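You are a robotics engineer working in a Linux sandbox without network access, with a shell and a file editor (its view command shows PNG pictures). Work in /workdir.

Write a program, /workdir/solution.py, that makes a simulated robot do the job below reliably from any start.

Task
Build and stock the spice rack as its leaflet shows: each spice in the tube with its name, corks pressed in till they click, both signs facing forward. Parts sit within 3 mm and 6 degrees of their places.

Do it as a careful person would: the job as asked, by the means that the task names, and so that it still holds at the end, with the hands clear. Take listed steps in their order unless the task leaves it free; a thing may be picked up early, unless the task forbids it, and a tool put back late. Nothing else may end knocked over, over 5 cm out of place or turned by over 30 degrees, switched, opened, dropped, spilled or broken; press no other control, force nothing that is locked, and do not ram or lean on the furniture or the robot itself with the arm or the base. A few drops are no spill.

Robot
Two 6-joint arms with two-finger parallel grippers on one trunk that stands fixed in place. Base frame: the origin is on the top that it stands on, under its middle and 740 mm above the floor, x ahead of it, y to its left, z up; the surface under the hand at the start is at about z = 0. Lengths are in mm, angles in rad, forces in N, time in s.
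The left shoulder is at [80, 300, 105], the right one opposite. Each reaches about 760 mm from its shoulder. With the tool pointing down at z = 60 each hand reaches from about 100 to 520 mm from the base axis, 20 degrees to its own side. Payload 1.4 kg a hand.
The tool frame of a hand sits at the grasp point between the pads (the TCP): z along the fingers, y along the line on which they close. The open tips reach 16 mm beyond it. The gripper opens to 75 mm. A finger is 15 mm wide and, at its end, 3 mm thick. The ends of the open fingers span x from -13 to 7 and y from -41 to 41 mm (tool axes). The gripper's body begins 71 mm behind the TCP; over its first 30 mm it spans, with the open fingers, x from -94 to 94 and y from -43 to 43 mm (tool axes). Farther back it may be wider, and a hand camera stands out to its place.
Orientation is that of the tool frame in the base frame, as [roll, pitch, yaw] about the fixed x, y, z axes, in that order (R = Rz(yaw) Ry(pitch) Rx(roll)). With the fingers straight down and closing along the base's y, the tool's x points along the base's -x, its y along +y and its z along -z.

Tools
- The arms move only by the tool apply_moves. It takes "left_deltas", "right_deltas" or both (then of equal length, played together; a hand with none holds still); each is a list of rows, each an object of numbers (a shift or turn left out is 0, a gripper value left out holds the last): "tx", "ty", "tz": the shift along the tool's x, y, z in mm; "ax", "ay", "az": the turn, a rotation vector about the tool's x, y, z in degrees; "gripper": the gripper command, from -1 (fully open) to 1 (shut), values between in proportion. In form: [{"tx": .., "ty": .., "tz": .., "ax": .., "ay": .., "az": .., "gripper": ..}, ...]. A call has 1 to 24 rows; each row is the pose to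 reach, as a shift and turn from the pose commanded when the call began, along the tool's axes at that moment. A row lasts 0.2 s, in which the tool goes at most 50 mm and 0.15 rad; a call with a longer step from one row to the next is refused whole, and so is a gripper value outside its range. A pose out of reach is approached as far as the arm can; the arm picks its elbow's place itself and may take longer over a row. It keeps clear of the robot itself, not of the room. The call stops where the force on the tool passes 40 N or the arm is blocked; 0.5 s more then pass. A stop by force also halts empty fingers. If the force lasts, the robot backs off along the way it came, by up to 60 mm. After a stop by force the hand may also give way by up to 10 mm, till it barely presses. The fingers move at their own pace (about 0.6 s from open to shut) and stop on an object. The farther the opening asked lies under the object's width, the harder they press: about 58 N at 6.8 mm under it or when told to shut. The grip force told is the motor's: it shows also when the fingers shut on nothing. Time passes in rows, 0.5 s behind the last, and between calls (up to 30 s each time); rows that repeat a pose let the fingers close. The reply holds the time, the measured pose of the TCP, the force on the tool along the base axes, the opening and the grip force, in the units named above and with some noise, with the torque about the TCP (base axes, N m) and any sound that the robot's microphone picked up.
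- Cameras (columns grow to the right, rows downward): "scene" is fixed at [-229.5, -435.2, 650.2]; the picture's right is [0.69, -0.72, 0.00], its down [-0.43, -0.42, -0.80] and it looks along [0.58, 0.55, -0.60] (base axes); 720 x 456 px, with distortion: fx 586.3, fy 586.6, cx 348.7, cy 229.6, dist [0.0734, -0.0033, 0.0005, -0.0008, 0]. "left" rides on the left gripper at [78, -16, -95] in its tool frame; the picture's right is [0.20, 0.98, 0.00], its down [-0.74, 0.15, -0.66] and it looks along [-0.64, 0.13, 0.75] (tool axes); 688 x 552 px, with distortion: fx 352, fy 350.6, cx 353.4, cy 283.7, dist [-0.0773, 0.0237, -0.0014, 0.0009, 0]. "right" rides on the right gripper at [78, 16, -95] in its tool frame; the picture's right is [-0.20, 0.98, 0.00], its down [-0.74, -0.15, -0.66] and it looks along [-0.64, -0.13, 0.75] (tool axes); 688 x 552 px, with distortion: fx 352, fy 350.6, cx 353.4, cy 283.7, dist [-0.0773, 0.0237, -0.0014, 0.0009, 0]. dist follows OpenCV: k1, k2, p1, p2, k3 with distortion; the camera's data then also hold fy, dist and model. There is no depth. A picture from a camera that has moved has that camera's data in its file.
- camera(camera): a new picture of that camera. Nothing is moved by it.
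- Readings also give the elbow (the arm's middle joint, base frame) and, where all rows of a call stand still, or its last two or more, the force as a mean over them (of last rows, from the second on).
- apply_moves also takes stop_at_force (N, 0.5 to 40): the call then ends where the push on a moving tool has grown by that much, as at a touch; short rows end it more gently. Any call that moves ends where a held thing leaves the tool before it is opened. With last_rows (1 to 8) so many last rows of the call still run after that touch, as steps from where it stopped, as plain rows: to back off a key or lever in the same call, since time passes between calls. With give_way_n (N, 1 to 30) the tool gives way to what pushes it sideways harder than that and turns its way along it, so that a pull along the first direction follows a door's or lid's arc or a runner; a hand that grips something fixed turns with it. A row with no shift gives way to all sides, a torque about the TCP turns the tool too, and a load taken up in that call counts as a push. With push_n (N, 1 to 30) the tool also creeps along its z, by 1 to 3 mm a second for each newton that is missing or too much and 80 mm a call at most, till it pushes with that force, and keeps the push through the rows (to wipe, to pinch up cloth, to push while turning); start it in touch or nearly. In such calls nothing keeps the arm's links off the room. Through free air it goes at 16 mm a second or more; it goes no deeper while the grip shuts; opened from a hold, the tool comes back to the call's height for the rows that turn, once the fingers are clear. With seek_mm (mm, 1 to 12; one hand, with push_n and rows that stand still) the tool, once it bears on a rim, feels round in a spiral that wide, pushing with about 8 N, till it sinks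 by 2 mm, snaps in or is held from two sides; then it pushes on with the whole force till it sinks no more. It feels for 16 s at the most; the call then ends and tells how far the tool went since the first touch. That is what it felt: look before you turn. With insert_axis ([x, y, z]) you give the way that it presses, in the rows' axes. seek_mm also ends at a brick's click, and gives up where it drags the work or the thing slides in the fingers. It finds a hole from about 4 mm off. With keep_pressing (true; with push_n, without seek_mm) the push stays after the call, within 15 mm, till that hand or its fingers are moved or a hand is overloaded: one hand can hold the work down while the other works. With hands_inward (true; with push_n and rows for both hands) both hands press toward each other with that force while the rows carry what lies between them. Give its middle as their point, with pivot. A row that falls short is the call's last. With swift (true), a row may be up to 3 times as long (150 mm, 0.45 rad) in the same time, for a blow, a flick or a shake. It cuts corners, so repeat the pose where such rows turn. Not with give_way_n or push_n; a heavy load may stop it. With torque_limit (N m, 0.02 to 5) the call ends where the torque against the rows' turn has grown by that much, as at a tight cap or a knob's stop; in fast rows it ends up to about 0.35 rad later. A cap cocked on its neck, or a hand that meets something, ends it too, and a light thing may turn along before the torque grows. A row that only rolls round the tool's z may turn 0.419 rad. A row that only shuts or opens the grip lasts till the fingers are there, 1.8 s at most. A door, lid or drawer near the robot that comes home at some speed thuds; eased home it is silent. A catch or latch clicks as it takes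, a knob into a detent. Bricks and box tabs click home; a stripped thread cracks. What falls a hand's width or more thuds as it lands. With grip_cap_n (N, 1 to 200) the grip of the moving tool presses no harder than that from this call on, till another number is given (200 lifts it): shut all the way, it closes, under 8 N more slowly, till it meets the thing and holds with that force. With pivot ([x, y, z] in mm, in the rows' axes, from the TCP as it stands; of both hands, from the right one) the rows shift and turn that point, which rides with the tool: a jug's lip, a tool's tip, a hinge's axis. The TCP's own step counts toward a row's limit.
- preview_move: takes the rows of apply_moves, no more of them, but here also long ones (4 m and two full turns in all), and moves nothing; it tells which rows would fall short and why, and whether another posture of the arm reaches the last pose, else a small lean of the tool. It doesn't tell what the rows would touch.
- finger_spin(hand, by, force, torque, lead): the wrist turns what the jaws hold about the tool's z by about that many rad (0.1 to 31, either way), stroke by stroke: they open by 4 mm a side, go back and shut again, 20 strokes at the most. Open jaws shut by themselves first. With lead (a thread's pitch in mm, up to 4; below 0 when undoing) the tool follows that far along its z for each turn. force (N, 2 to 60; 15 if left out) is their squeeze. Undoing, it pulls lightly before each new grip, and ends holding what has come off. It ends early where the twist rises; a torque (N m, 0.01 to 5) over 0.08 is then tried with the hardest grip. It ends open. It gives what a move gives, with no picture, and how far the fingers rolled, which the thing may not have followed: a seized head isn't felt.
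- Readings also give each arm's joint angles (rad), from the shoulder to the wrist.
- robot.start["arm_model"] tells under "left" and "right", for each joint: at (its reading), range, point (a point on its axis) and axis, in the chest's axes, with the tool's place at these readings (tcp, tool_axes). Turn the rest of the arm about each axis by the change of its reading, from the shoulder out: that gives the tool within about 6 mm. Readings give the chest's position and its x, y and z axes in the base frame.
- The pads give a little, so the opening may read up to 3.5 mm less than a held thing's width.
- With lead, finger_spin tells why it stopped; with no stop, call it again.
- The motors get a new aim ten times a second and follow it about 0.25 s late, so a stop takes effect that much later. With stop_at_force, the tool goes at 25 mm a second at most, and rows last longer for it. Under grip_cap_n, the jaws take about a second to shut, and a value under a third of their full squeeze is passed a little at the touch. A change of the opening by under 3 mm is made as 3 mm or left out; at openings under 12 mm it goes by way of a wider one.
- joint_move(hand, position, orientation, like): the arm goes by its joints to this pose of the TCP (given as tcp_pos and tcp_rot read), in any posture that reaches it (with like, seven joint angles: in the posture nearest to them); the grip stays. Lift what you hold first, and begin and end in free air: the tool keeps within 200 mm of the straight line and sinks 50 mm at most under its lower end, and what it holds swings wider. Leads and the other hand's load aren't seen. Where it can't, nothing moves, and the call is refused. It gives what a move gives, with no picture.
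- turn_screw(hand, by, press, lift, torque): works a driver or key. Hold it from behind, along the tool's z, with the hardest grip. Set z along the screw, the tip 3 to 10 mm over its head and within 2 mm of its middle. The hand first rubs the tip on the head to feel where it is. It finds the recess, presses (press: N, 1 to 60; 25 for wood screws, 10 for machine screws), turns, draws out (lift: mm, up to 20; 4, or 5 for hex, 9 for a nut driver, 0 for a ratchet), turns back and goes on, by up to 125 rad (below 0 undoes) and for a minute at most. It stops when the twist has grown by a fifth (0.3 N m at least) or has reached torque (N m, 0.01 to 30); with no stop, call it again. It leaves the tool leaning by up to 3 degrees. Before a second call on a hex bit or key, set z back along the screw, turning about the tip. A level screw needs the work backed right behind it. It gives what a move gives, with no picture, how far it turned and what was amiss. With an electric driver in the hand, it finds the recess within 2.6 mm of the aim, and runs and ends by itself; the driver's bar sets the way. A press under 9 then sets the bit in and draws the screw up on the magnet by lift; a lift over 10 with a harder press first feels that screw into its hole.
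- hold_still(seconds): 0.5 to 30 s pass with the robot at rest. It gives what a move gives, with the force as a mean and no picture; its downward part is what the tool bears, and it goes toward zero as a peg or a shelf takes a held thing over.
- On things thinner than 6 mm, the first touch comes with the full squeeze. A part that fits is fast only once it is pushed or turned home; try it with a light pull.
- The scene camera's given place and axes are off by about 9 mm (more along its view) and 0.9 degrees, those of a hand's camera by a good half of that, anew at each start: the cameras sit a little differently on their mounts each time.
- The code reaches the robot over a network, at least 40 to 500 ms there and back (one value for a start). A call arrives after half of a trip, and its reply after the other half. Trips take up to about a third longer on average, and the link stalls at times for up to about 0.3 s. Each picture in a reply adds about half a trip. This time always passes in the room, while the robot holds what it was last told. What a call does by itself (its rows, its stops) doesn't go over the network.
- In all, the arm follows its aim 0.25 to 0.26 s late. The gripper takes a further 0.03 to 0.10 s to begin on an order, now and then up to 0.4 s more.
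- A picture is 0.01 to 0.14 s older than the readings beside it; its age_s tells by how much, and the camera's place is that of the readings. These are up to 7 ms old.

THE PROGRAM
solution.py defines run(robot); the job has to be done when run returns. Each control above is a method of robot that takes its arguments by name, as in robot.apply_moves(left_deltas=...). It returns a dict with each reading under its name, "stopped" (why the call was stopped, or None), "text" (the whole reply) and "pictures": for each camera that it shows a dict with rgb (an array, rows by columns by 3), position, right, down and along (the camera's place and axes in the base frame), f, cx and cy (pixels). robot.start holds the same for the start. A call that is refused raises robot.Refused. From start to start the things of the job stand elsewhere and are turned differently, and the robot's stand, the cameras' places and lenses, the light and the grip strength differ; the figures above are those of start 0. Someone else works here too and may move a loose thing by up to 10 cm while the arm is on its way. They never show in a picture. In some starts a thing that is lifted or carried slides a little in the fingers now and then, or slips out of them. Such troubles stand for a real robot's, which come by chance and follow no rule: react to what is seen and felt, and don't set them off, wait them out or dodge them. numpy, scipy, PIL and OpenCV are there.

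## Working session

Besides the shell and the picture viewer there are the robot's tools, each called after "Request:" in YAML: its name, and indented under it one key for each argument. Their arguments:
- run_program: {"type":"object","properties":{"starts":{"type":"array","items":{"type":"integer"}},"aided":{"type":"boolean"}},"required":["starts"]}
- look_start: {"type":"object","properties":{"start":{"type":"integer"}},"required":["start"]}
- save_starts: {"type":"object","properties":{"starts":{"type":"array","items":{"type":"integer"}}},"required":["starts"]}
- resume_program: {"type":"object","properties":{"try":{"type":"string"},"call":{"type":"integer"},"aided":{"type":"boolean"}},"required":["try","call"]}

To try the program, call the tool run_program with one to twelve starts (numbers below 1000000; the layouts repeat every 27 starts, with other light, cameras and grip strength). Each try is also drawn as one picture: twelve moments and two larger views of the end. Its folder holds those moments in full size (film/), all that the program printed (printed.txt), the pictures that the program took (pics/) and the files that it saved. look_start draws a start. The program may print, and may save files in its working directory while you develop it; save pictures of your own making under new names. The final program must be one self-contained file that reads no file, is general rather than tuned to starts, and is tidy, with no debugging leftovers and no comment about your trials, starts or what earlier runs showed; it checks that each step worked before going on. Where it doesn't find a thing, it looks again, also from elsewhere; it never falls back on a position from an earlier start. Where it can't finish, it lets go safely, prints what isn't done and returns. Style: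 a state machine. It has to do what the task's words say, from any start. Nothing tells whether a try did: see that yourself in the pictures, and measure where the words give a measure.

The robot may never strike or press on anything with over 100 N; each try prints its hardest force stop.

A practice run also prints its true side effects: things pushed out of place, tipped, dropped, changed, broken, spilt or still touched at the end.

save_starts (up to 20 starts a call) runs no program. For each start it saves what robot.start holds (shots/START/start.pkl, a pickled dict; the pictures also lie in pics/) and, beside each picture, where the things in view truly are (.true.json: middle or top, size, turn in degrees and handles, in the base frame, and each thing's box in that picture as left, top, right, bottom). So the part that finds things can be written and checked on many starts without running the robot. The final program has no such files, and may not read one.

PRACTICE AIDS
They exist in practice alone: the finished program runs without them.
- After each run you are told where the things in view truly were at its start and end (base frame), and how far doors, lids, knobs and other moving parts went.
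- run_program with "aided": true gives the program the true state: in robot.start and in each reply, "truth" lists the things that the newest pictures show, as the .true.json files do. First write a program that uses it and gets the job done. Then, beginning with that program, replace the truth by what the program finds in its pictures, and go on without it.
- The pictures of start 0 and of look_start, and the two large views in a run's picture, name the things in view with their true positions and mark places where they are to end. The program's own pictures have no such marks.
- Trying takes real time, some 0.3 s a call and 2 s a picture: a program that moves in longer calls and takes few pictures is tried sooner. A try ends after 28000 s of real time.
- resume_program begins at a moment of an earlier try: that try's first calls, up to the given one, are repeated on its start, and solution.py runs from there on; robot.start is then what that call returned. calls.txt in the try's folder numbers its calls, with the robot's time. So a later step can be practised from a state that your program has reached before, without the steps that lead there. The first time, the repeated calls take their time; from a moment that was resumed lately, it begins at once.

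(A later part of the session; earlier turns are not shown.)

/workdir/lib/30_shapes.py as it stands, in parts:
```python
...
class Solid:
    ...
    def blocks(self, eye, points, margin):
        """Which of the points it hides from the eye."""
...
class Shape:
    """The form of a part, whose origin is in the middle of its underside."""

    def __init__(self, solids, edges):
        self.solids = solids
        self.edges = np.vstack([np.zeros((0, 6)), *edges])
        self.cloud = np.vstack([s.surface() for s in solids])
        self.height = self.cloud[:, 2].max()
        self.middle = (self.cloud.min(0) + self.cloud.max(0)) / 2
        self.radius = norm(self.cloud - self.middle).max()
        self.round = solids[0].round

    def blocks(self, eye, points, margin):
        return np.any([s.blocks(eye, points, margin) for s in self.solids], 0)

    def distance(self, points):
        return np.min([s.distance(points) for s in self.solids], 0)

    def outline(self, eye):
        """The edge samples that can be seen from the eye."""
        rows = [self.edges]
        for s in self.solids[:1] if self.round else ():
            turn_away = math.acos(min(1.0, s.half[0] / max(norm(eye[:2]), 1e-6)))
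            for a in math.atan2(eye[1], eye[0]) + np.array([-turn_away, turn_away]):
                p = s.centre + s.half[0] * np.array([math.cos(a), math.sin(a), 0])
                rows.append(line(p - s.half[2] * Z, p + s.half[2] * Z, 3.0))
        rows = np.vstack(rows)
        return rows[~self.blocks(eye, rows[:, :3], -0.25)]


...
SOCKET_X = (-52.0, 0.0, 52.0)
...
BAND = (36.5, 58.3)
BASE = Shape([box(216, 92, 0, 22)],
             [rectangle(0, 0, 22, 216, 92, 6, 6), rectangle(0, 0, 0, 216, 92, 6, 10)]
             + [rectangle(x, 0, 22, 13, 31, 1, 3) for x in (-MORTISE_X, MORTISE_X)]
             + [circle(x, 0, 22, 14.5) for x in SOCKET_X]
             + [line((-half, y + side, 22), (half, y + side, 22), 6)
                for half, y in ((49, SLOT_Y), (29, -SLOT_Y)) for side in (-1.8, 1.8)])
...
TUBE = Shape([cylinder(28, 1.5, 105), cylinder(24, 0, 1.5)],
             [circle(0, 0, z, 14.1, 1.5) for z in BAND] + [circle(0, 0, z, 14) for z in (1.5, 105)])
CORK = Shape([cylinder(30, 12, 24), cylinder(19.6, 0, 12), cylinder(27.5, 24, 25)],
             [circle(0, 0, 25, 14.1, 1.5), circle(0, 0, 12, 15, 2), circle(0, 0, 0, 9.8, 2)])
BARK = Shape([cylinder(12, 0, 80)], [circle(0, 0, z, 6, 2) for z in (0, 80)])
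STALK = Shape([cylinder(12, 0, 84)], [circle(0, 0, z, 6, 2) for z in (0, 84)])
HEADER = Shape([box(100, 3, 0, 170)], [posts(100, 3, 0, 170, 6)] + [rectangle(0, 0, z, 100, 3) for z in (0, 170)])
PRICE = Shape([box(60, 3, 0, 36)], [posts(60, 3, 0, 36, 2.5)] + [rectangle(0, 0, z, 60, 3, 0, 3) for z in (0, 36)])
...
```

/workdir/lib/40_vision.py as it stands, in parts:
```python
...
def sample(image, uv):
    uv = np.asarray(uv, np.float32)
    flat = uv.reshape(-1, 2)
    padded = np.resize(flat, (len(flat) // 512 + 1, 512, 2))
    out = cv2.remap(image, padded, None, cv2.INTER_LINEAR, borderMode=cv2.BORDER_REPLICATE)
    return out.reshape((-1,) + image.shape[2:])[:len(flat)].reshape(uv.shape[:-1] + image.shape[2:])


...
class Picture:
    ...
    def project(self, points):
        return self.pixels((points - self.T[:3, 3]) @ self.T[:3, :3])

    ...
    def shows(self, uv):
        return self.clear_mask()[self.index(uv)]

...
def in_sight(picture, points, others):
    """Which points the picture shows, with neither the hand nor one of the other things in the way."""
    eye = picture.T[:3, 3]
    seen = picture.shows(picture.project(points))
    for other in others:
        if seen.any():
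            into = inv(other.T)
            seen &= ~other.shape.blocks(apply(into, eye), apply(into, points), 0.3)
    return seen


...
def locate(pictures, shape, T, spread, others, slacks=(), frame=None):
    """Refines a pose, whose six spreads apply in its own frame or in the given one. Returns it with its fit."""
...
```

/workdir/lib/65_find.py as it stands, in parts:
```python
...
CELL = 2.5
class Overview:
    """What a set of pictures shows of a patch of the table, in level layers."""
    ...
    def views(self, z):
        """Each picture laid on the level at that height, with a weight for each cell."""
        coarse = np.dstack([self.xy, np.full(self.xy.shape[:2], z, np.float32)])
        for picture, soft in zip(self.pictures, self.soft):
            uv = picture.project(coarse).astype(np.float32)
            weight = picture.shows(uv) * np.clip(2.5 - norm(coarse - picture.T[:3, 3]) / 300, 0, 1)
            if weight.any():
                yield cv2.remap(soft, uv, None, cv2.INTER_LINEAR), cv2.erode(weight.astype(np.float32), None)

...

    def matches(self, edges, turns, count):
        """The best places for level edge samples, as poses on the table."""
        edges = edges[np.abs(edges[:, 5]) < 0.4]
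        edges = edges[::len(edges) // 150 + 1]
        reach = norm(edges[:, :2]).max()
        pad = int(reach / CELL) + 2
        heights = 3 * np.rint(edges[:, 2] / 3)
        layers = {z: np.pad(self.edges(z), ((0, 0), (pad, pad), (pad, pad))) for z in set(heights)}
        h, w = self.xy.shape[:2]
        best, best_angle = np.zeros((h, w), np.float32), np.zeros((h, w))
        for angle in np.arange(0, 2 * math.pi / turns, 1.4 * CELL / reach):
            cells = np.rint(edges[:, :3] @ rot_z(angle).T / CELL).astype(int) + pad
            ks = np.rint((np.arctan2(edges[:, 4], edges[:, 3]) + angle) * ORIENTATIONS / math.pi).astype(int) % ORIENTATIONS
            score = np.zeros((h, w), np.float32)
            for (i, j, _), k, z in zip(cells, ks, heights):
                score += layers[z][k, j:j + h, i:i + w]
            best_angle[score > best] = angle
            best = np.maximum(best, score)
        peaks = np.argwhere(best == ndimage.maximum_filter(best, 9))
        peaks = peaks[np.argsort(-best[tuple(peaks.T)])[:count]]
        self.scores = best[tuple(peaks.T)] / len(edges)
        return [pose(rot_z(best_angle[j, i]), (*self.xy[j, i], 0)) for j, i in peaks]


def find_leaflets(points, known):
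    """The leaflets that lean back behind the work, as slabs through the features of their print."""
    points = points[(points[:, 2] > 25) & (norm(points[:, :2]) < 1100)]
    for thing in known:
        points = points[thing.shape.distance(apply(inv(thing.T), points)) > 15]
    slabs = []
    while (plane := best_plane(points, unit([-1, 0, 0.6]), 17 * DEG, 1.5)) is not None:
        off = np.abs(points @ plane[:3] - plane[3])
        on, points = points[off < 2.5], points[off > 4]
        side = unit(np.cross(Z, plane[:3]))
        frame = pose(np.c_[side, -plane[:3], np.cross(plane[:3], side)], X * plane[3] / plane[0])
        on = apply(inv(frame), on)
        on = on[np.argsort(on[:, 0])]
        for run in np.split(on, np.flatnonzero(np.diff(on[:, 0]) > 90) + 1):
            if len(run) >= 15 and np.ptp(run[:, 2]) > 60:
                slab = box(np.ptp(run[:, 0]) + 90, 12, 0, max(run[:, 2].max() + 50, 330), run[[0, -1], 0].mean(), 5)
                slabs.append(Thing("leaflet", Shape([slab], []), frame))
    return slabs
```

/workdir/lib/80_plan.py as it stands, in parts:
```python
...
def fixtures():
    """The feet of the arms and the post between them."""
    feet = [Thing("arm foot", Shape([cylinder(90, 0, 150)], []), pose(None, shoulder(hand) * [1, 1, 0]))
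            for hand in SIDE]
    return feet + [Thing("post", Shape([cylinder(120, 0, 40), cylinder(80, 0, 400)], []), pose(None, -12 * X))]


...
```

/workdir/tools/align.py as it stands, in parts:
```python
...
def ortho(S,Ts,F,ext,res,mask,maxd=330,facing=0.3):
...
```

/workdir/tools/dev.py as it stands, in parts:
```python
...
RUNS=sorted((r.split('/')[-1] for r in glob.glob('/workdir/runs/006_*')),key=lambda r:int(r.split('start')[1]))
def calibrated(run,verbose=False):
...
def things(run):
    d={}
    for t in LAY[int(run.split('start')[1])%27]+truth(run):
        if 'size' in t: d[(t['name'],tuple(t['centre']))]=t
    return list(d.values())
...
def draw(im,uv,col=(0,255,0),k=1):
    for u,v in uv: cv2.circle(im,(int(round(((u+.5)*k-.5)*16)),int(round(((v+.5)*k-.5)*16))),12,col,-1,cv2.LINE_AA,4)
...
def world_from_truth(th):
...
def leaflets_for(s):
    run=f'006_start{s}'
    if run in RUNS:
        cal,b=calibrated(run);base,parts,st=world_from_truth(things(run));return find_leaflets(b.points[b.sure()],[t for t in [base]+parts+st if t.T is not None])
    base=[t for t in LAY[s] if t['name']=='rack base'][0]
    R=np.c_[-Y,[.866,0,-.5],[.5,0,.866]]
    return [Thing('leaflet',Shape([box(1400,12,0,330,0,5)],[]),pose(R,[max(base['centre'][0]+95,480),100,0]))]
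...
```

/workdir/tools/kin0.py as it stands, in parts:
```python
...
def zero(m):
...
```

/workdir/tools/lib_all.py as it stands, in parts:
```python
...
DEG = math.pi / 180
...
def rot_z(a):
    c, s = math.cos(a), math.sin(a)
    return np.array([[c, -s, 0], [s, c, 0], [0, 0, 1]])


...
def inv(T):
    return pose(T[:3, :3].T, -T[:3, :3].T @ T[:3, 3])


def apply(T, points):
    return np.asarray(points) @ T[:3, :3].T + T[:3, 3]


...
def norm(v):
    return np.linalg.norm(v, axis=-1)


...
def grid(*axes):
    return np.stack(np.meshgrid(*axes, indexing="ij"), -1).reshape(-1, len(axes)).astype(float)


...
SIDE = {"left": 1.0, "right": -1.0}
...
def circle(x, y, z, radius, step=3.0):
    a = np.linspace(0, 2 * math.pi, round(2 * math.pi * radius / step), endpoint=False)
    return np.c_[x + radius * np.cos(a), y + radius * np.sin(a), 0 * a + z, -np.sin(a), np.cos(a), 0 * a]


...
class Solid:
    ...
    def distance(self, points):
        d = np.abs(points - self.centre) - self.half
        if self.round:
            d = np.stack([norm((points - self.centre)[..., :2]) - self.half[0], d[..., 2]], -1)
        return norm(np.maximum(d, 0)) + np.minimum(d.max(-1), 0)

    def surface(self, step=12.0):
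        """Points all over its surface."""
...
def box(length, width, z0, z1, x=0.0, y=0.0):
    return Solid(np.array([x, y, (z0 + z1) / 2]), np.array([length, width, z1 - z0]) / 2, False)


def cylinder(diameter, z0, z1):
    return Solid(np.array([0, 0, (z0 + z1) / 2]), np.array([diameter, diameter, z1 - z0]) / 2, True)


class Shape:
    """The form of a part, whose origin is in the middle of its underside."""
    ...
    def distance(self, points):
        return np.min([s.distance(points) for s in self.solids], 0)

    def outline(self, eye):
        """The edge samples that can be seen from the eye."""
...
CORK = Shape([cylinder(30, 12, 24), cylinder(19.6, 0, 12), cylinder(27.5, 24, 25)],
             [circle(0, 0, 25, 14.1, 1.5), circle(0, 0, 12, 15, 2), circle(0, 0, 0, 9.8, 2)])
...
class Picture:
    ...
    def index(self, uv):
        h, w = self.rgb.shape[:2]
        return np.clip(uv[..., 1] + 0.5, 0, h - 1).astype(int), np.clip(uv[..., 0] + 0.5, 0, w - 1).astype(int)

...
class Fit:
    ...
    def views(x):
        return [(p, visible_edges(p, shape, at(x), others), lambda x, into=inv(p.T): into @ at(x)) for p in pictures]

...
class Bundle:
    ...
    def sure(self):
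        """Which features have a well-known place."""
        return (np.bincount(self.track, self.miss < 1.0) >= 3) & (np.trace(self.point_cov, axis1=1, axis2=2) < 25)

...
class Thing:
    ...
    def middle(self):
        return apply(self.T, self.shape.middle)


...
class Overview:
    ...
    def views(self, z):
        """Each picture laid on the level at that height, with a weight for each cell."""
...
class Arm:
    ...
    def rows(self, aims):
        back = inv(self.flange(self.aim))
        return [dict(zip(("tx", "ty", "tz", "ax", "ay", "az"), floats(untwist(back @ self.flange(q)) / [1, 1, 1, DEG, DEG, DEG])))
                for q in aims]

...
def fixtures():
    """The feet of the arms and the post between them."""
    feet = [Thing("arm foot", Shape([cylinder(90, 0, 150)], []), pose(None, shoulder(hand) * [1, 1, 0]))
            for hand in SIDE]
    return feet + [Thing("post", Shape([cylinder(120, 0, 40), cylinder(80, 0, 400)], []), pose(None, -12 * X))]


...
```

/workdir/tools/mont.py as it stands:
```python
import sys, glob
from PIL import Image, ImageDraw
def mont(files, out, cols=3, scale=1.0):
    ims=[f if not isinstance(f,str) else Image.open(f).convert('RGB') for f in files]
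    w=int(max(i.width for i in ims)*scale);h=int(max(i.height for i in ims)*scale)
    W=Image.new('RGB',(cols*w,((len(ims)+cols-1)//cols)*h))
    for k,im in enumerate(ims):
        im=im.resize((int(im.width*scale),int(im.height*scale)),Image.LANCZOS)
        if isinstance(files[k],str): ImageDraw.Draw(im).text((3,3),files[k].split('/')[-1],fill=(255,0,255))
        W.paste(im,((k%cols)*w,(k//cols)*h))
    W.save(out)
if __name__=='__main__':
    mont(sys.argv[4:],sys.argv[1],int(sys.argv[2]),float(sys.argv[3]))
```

```bash
cd /workdir && python - <<'E'
s=open('lib/65_find.py').read()
s=s.replace('''    def matches(self, edges, turns, count):
        """The best places for level edge samples, as poses on the table."""''','''    def points(self, z):
        return np.dstack([self.xy, np.full(self.xy.shape[:2], z, np.float32)])

    def matches(self, edges, turns, count, known):
        """The best places for level edge samples that aren't taken by known things, as poses on the table."""''')
s=s.replace('''        coarse = np.dstack([self.xy, np.full(self.xy.shape[:2], z, np.float32)])
''','''        points = self.points(z)
''').replace('project(coarse)','project(points)').replace('norm(coarse -','norm(points -')
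s=s.replace('''        peaks = peaks[np.argsort(-best[tuple(peaks.T)])[:count]]
''','''        for thing in known:
            peaks = peaks[thing.shape.distance(apply(inv(thing.T), self.points(5)[tuple(peaks.T)])) > 7]
        peaks = peaks[np.argsort(-best[tuple(peaks.T)])[:count]]
''')
s=s.replace('''def find_leaflets''','''def best_views(pictures, shape, T, others, count=6):
    """The pictures that show most of a thing, and from nearest."""
    points = apply(T, shape.cloud[::len(shape.cloud) // 30 + 1])
    near = [p for p in pictures if p.shows(p.project(points)).any()]
    worth = [in_sight(p, points, others).mean() ** 2 / norm(p.T[:3, 3] - points.mean(0)) for p in near]
    return [near[n] for n in np.argsort(worth)[::-1][:count] if worth[n] > 0.2 * max(worth)]


def colour_at(pictures, points, others):
    """The median colour of points on a surface. points may be a function of the eye."""
    colours = []
    for p in pictures:
        at = points(p.T[:3, 3]) if callable(points) else points
        colours.append(sample(p.smooth, p.project(at[in_sight(p, at, others)]).reshape(-1, 2)))
    colours = np.vstack([np.zeros((0, 3)), *colours])
    return np.median(colours, 0) + 1 if len(colours) else np.ones(3)


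def facing(T, radius, heights):
    """A function that gives the points of a round part that face an eye."""
    def points(eye):
        x, y, _ = apply(inv(T), eye)
        return apply(T, [rot_z(math.atan2(y, x) + a) @ [radius, 0, z] for a, z in grid([-0.6, -0.3, 0, 0.3, 0.6], heights)])
    return points


def find_leaflets''')
open('lib/65_find.py','w').write(s)
s=open('lib/40_vision.py').read()
s=s.replace("padded = np.resize(flat, (len(flat) // 512 + 1, 512, 2))","padded = np.resize(np.r_[flat, np.zeros((1, 2), np.float32)], (len(flat) // 512 + 1, 512, 2))")
open('lib/40_vision.py','w').write(s)
E
cat > tools/det2.py <<'E'
from dev import *
for run in RUNS:
    cal,b=calibrated(run);base,parts,st=world_from_truth(things(run));t0=time.time()
    O=Overview(b.pictures,(40,-420),(680,800));known=[t for t in [base]+parts[:9]+parts[12:]+st if t.T is not None]+fixtures()
    M=O.matches(CORK.outline(1e4*Z),99,14,known);rows=[]
    for T,sc in zip(M,O.scores):
        V=best_views(b.pictures,CORK,T,known)
        T,f=locate(V,CORK,T,np.array([2.5,2.5,.5,0,0,0]),known)
        hit=any(norm((t.T-T)[:2,3])<10 for t in parts[9:12])
        top=colour_at(V,apply(T,circle(0,0,25,8,6)[:,:3]),known);sd=colour_at(V,facing(T,15,[15,18,21]),known)
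        rows.append((f.support,hit,sc,len(V),top,sd,T[:2,3]))
    rows.sort(key=lambda r:-r[0]);print(run[4:],'%.0fs'%(time.time()-t0),sum(r[1] for r in rows))
    for i,r in enumerate(rows):
        if r[1] or i<5 and r[0]>.45: print('   ','*' if r[1] else ' ','%.2f %.2f n%d'%(r[0],r[2],r[3]),(r[4][1:]/r[4][0]),(r[5][1:]/r[5][0]),'%.0f %.2f'%(r[4][0],r[5][0]/r[4][0]),r[6].round())
E
tools/py tools/det2.py
```

```text
start0 2s 3
    * 0.69 0.23 n6 [0.75 0.49] [0.67 0.35] 212 0.58 [ 134. -118.]
    * 0.64 0.19 n6 [0.77 0.5 ] [0.67 0.35] 221 0.59 [144. -56.]
    * 0.60 0.17 n6 [0.76 0.47] [0.7  0.39] 194 0.67 [218.  -4.]
start1 2s 3
    * 0.70 0.19 n6 [0.73 0.45] [0.64 0.33] 206 0.63 [180. -37.]
    * 0.68 0.22 n6 [0.7  0.42] [0.67 0.37] 194 0.69 [231. -94.]
    * 0.67 0.19 n6 [0.75 0.47] [0.67 0.36] 218 0.59 [ 148. -172.]
start2 2s 3
    * 0.69 0.26 n6 [0.71 0.42] [0.66 0.35] 171 0.50 [ 358. -183.]
    * 0.64 0.24 n6 [0.76 0.49] [0.67 0.38] 205 0.62 [ 139. -159.]
    * 0.59 0.18 n6 [0.76 0.47] [0.67 0.35] 199 0.63 [119. 147.]
start3 1s 2
    * 0.40 0.15 n6 [0.73 0.46] [0.65 0.35] 226 0.69 [236. 199.]
    * 0.30 0.14 n6 [0.72 0.45] [0.7  0.41] 198 0.83 [218.  78.]
start6 1s 3
    * 0.61 0.19 n6 [0.73 0.43] [0.74 0.4 ] 165 0.86 [234. 122.]
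    * 0.53 0.13 n6 [0.75 0.46] [0.65 0.32] 187 0.67 [101. 174.]
    * 0.50 0.18 n6 [0.71 0.42] [0.66 0.34] 184 0.66 [121.  95.]
start9 2s 3
    * 0.66 0.14 n6 [0.73 0.46] [0.65 0.33] 205 0.60 [159. -83.]
    * 0.66 0.16 n6 [0.72 0.44] [0.65 0.35] 217 0.68 [247.  -8.]
    * 0.55 0.18 n6 [0.71 0.44] [0.66 0.37] 193 0.74 [179.  52.]
start11 2s 3
    * 0.71 0.24 n6 [0.73 0.47] [0.64 0.34] 209 0.61 [207. 210.]
    * 0.65 0.17 n6 [0.72 0.46] [0.65 0.35] 207 0.67 [223.  28.]
    * 0.59 0.20 n6 [0.71 0.46] [0.62 0.31] 210 0.59 [110. -22.]
      0.49 0.13 n5 [0.58 0.3 ] [0.52 0.22] 194 0.76 [167. 727.]
start13 1s 3
    * 0.66 0.21 n6 [0.72 0.45] [0.64 0.34] 228 0.66 [168. -52.]
    * 0.62 0.20 n6 [0.73 0.47] [0.68 0.39] 238 0.67 [ 148. -150.]
    * 0.60 0.16 n6 [0.75 0.49] [0.68 0.37] 236 0.64 [175.  40.]
start16 2s 3
    * 0.66 0.25 n6 [0.76 0.5 ] [0.66 0.35] 179 0.64 [171. 216.]
    * 0.65 0.18 n6 [0.75 0.48] [0.66 0.36] 171 0.67 [113. 102.]
    * 0.57 0.21 n6 [0.78 0.52] [0.66 0.33] 199 0.53 [129. 352.]
start19 1s 2
    * 0.68 0.20 n6 [0.77 0.51] [0.68 0.38] 213 0.61 [151. -69.]
    * 0.61 0.16 n6 [0.77 0.51] [0.68 0.37] 215 0.62 [117.  56.]
start21 1s 2
    * 0.68 0.20 n6 [0.74 0.46] [0.63 0.32] 237 0.62 [ 124. -153.]
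    * 0.66 0.21 n6 [0.74 0.49] [0.62 0.33] 194 0.70 [115.   1.]
start23 2s 3
    * 0.77 0.27 n6 [0.77 0.51] [0.68 0.37] 209 0.55 [190. 370.]
    * 0.75 0.14 n6 [0.72 0.47] [0.69 0.41] 156 0.60 [517. 110.]
    * 0.66 0.24 n6 [0.75 0.46] [0.67 0.37] 182 0.69 [220. 218.]
```

```bash
cd /workdir && tools/py - <<'E'
from dev import *
for run in ('006_start19','006_start21'):
    base,parts,st=world_from_truth(things(run));print(run,[p.T[:2,3] for p in parts[9:12]],base.T[:2,3],parts[12].T[:2,3],parts[2].T[:2,3])
for run in ('006_start3','006_start16','006_start6'):
  cal,b=calibrated(run);base,parts,st=world_from_truth(things(run));known=[t for t in [base]+parts[:9]+parts[12:]+st if t.T is not None]
  for q in parts[9:11]+parts[:1]+parts[3:5]:
    o=''
    for h in SIDE:
        V=best_views([p for p in b.pictures if p.hand==h],q.shape,q.T,[k for k in known if k is not q])
        if V: T,f=locate(V,q.shape,q.T,np.array([4,4,3,0,0,0]),[k for k in known if k is not q],(8,4,3));o+=f' {h} n{len(V)} {f.support:.2f} {(T-q.T)[:3,3].round(1)}'
    print(run,q.name,q.T[:2,3],o)
E
```

```text
006_start19 [array([119.,  56.]), array([152., -69.]), array([ 20., -95.])] [387.  83.] [ 396. -131.] [256.  76.]
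006_start21 [array([ 125., -153.]), array([116.,   0.]), array([ 622., -121.])] [370.  64.] [ 445. -144.] [223.  21.]
006_start3 cork 1 [236. 202.]  left n5 0.70 [-1.2  1.2 -1.2] right n6 0.51 [-0.1 -1.  -4.4]
006_start3 cork 2 [218.  83.]  left n4 0.51 [-1.2 -0.  -0.5] right n6 0.55 [ 0.1 -2.4 -4.5]
006_start3 upright 1 [377. 193.]  left n6 0.62 [-0.7  0.6 -2.2] right n4 0.58 [-0.6 -3.2 -3.3]
006_start3 red tube [307. 669.]  left n3 0.65 [0.5 6.1 0.6] right n2 0.43 [0.9 1.  1.6]
006_start3 blue tube [122. 507.]  left n2 0.78 [-2.7  3.3 -0.5] right n3 0.47 [ 0.7 -0.6 -0.6]
006_start16 cork 1 [174. 213.]  left n4 0.67 [-2.5  2.7 -0.6] right n6 0.69 [-2.   4.  -0.3]
006_start16 cork 2 [116. 100.]  left n3 0.70 [-3.2  1.9  1.1] right n5 0.66 [-3.   2.3  0.6]
006_start16 upright 1 [327. 187.]  left n4 0.70 [-1.   1.8 -0.3] right n4 0.58 [-1.4  1.4 -0.6]
006_start16 red tube [214. 709.]  left n4 0.73 [-0.6  6.2  0.5] right n2 0.64 [-2.1  2.6  3. ]
006_start16 blue tube [120. 609.]  left n2 0.70 [0.7 5.9 0.3] right n2 0.67 [-0.2  3.4  3.5]
006_start6 cork 1 [234. 122.]  left n6 0.59 [-0.1  0.4  0.4] right n6 0.68 [ 0.4  1.4 -0.4]
006_start6 cork 2 [122.  93.]  left n3 0.55 [-1.6  0.7  2.6] right n5 0.63 [0.2 0.6 1.4]
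006_start6 upright 1 [375. 204.]  left n6 0.63 [ 0.7  0.6 -0.5] right n3 0.78 [ 1.3  0.4 -0.7]
006_start6 red tube [ 92. 531.]  left n2 0.55 [0.3 2.5 0.8] right n2 0.70 [-0.4  1.3  1.9]
006_start6 blue tube [338. 670.]  left n4 0.66 [3.1 3.  0.3] right n3 0.68 [1.8 2.2 0.4]
```

```bash
cd /workdir && cat > tools/clut.py <<'E'
from dev import *
ims=[]
for run in ('006_start9','006_start21','006_start16'):
    cal,b=calibrated(run);base,parts,st=world_from_truth(things(run));t0=time.time()
    O=Overview(b.pictures,(0,-480),(680,800));zs=np.arange(0,151,6);S=[]
    for z in zs:
        tot=0;sq=0;n=0;n2=0
        for im,w in O.views(z):
            l=np.log(im+20);hp=l-cv2.GaussianBlur(l,(0,0),2.0);hp=hp/np.sqrt(cv2.GaussianBlur((hp*hp).sum(2),(0,0),2)+0.04**2)[...,None]
            tot=tot+hp*w[...,None];sq=sq+(hp*hp).sum(2)*w*w;n=n+w;n2=n2+w*w
        S.append(cv2.GaussianBlur(((tot*tot).sum(2)-sq)/(n*n-n2+3),(0,0),1.5))
        if z==0: ortho=sum(im*w[...,None] for im,w in O.views(0))/(n[...,None]+1e-6)
    S=np.array(S);k=S.argmax(0);m=S.max(0);print(run,time.time()-t0,np.percentile(m,[50,90,99]))
    col=cv2.applyColorMap((zs[k]*1.7).astype(np.uint8),cv2.COLORMAP_JET);col[m<0.16]=0
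    pts=b.points[b.sure()]
    ims+=[ortho[...,::-1].astype(np.uint8),col]
cv2.imwrite('view/a.png',np.hstack(ims)[::-1])
E
tools/py tools/clut.py
```

```text
006_start9 13.864564657211304 [0.18 0.54 0.85]
006_start21 11.957672119140625 [0.22 0.56 0.88]
006_start16 12.121150732040405 [0.18 0.54 0.85]
```

View /workdir/view/a.png

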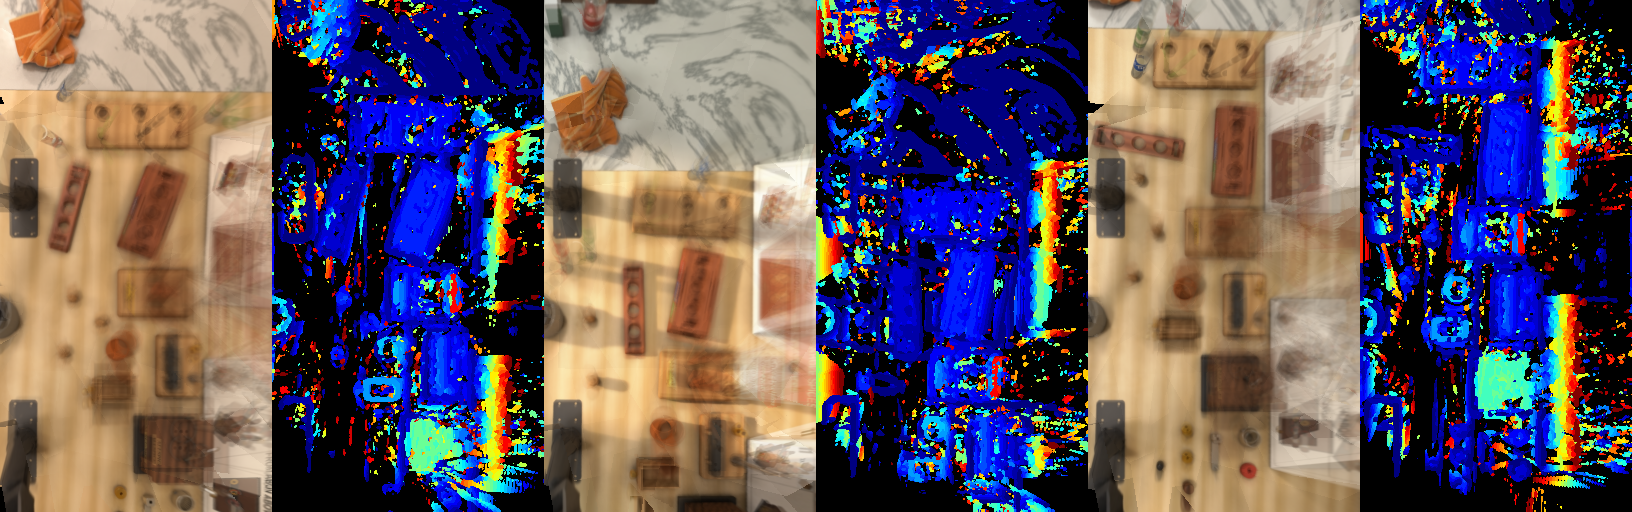

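```bash
cd /workdir && cat > tools/clut.py <<'E'
from dev import *
ims=[]
for run in RUNS:
    cal,b=calibrated(run);base,parts,st=world_from_truth(things(run));t0=time.time()
    known=[t for t in [base]+parts+st if t.T is not None]+fixtures()+leaflets_for(int(run[9:]))
    O=Overview(b.pictures,(0,-480),(680,800));H=O.heights()
    for t in known: H[t.shape.distance(apply(inv(t.T),np.dstack([O.xy,np.minimum(H,t.middle()[2]) if t.name!='leaflet' else H])))<14]=0
    col=cv2.applyColorMap((H*1.7).astype(np.uint8),cv2.COLORMAP_JET);col[H==0]=0
    for t in known:
        if t.name!='leaflet': draw(col,(apply(t.T,t.shape.cloud)[::2,:2]-O.low)/CELL,(90,90,90))
    ims.append(col[::-1]);print(run,time.time()-t0,flush=True)
cv2.imwrite('view/a.png',np.vstack([np.hstack(ims[:6]),np.hstack(ims[6:])]))
E
python - <<'E'
s=open('lib/65_find.py').read()
s=s.replace('''    def matches(self''','''    def likeness(self, z):
        """How alike the pictures' patterns are at that height."""
        total = squares = weights = pairs = 0
        for image, weight in self.views(z):
            pattern = cv2.log(image + 20)
            pattern -= cv2.GaussianBlur(pattern, (0, 0), 2)
            power = cv2.transform(pattern * pattern, np.ones((1, 3)))
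            gain = weight / np.sqrt(cv2.GaussianBlur(power, (0, 0), 2) + 0.04 ** 2)
            total, squares = total + pattern * gain[..., None], squares + power * gain ** 2
            weights, pairs = weights + weight, pairs + 2 * weights * weight
        return cv2.GaussianBlur(((total ** 2).sum(2) - squares) / (pairs + 6), (0, 0), 1.5)

    def heights(self):
        """The height of whatever stands on the table, where it is clear; elsewhere zero."""
        levels = np.arange(0, 151, 6, dtype=np.uint8)
        likeness = np.array([self.likeness(z) for z in levels])
        height = levels[likeness.argmax(0)]
        even = cv2.absdiff(height, cv2.medianBlur(height, 5)) <= 6
        patches, _ = ndimage.label(even & (height > 6) & (likeness.max(0) > np.maximum(0.27, likeness[0] + 0.1)))
        return height * ((patches > 0) & (np.bincount(patches.ravel())[patches] >= 30))

    def matches(self''')
open('lib/65_find.py','w').write(s)
s=open('lib/80_plan.py').read()
s=s.replace('Shape([cylinder(90, 0, 150)], [])','Shape([cylinder(90, 0, 150), box(72, 200, 0, 20)], [])')
open('lib/80_plan.py','w').write(s)
E
tools/py tools/clut.py | tail -1
```

```text
006_start23 9.32908296585083
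```

View /workdir/view/a.png

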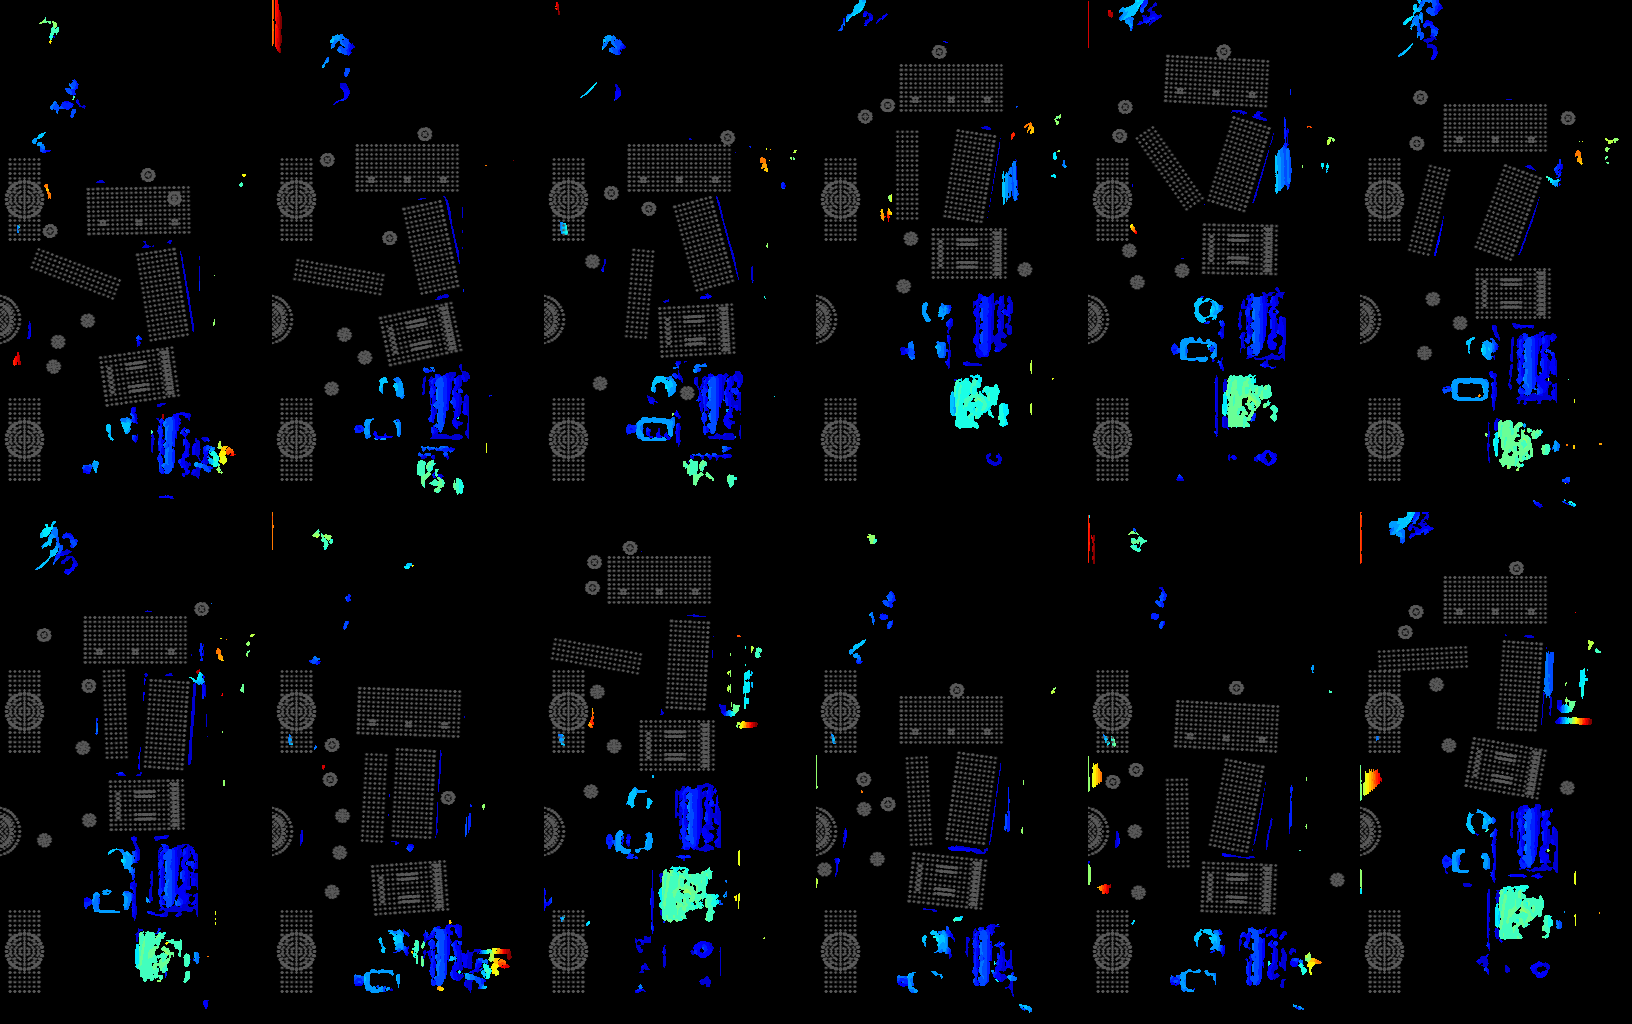

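```bash
cd /workdir
python - <<'E'
s=open('lib/30_shapes.py').read()
s=s.replace('''    """The form of a part, whose origin is in the middle of its underside."""

    def __init__(self, solids, edges):
        self.solids = solids
        self.edges = np.vstack([np.zeros((0, 6)), *edges])
        self.cloud = np.vstack([s.surface() for s in solids])
''','''    """The form of a thing, whose origin is in the middle of its underside. Its skin is where its colour is read."""

    def __init__(self, solids, edges=(), skin=None):
        self.solids = solids
        self.edges = np.vstack([np.zeros((0, 6)), *edges])
        self.cloud = np.vstack([s.surface() for s in solids])
        self.skin = self.cloud if skin is None else np.vstack(skin)[:, :3]
''')
s=s.replace('''for z in BAND] + [circle(0, 0, z, 14) for z in (1.5, 105)])''','''for z in BAND] + [circle(0, 0, z, 14) for z in (1.5, 105)],
             [circle(0, 0, z, 14.1) for z in (39.5, 41.5, 53.5, 55.5)])''')
s=s.replace('''circle(0, 0, 0, 9.8, 2)])''','''circle(0, 0, 0, 9.8, 2)],
             [circle(0, 0, z, 15) for z in (16, 20)] + [circle(0, 0, 25, 8)])''')
s=s.replace('''BARK = Shape([cylinder(12, 0, 80)], [circle(0, 0, z, 6, 2) for z in (0, 80)])
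STALK = Shape([cylinder(12, 0, 84)], [circle(0, 0, z, 6, 2) for z in (0, 84)])
''','''BARK, STALK = (Shape([cylinder(12, 0, length)], [circle(0, 0, z, 6, 2) for z in (0, length)],
                     [circle(0, 0, z, 6) for z in range(20, 70, 6)]) for length in (80, 84))
''')
open('lib/30_shapes.py','w').write(s)
s=open('lib/65_find.py').read()
a=s.index('def colour_at');b=s.index('def find_leaflets')
s=s[:a]+'''def tint_at(pictures, shape, T, others, points=None):
    """The median colour of a thing's skin, as the logarithms of green and of blue over red."""
    points = shape.skin if points is None else points
    colours = [np.ones((1, 3))]
    for p in pictures:
        near_side = apply(T, points[~shape.blocks(apply(inv(T), p.T[:3, 3]), points, -0.05)])
        colours.append(sample(p.smooth, p.project(near_side[in_sight(p, near_side, others)])))
    colour = np.log(np.vstack(colours) + 8)
    return np.median(colour[:, 1:] - colour[:, :1], 0)


'''+s[b:]
open('lib/65_find.py','w').write(s)
E
cat > tools/tints.py <<'E'
from dev import *
import collections
C=collections.defaultdict(list);SU=collections.defaultdict(list)
for run in RUNS:
    cal,b=calibrated(run);base,parts,st=world_from_truth(things(run));al=[base]+parts+st
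    for q in [base]+parts:
        oth=[t for t in al if t is not q];V=best_views(b.pictures,q.shape,q.T,oth)
        if not V: continue
        V=[p for p in V if p.hand==V[0].hand]
        T,f=locate(V,q.shape,q.T,np.array([4,4,1,0,0,0 if q.shape.round else DEG]),oth,(8,4,3));n=q.name.rstrip(' 123')
        C[n].append(tint_at(V,q.shape,T,oth));SU[n].append(f.support)
        if q is base:
            for x in SOCKET_X: C['label%d'%x].append(tint_at(b.pictures,BASE,T,oth,grid(x+np.arange(-18,19,6),[-46],[6,8,14,16])))
            C['back'].append(tint_at(b.pictures,BASE,T,oth,grid(np.arange(-18,19,6),[46],[6,8,14,16])))
for n,c in C.items(): print('%-12s'%n,np.median(c,0),np.min(c,0),np.max(c,0),np.sort(SU[n])[[0,1,2,len(SU[n])//2]] if n in SU else '')
E
tools/py tools/tints.py
```

```text
base         [-0.54 -0.94] [-0.59 -1.01] [-0.51 -0.87] [0.64 0.73 0.74 0.79]
label-52     [-0.62 -0.93] [-0.7  -1.05] [0. 0.] 
label0       [-0.13 -0.09] [-0.23 -0.28] [0.   0.12] 
label52      [ 0.   -0.52] [-0.17 -0.69] [0.16 0.  ] 
back         [0. 0.] [-0.48 -0.95] [0. 0.] 
upright      [-0.5  -1.01] [-0.59 -1.15] [-0.43 -0.9 ] [0.61 0.62 0.62 0.68]
rail         [-0.39 -0.76] [-0.41 -0.81] [-0.34 -0.63] [0.63 0.73 0.79 0.83]
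red tube     [-0.64 -1.01] [-0.91 -1.21] [-0.38 -0.67] [0.54 0.61 0.62 0.73]
blue tube    [0.03 0.21] [-0.1  -0.17] [0.15 0.45] [0.66 0.7  0.71 0.74]
green tube   [ 0.08 -0.47] [-0.01 -0.54] [ 0.25 -0.37] [0.59 0.62 0.62 0.73]
cinnamon     [-0.51 -0.97] [-0.57 -1.07] [-0.47 -0.86] [0.58 0.65 0.7  0.75]
vanilla      [-0.29 -0.69] [-0.36 -0.77] [-0.26 -0.63] [0.41 0.42 0.43 0.46]
lemongrass   [-0.11 -0.76] [-0.15 -0.84] [-0.08 -0.7 ] [0.56 0.57 0.6  0.66]
cork         [-0.31 -0.76] [-0.37 -0.91] [-0.25 -0.65] [0.49 0.51 0.52 0.69]
header sign  [-0.17 -0.42] [-0.21 -0.47] [-0.13 -0.35] [0.54 0.59 0.61 0.7 ]
price sign   [-0.28 -0.9 ] [-0.34 -1.03] [-0.2  -0.74] [0.65 0.73 0.76 0.81]
```

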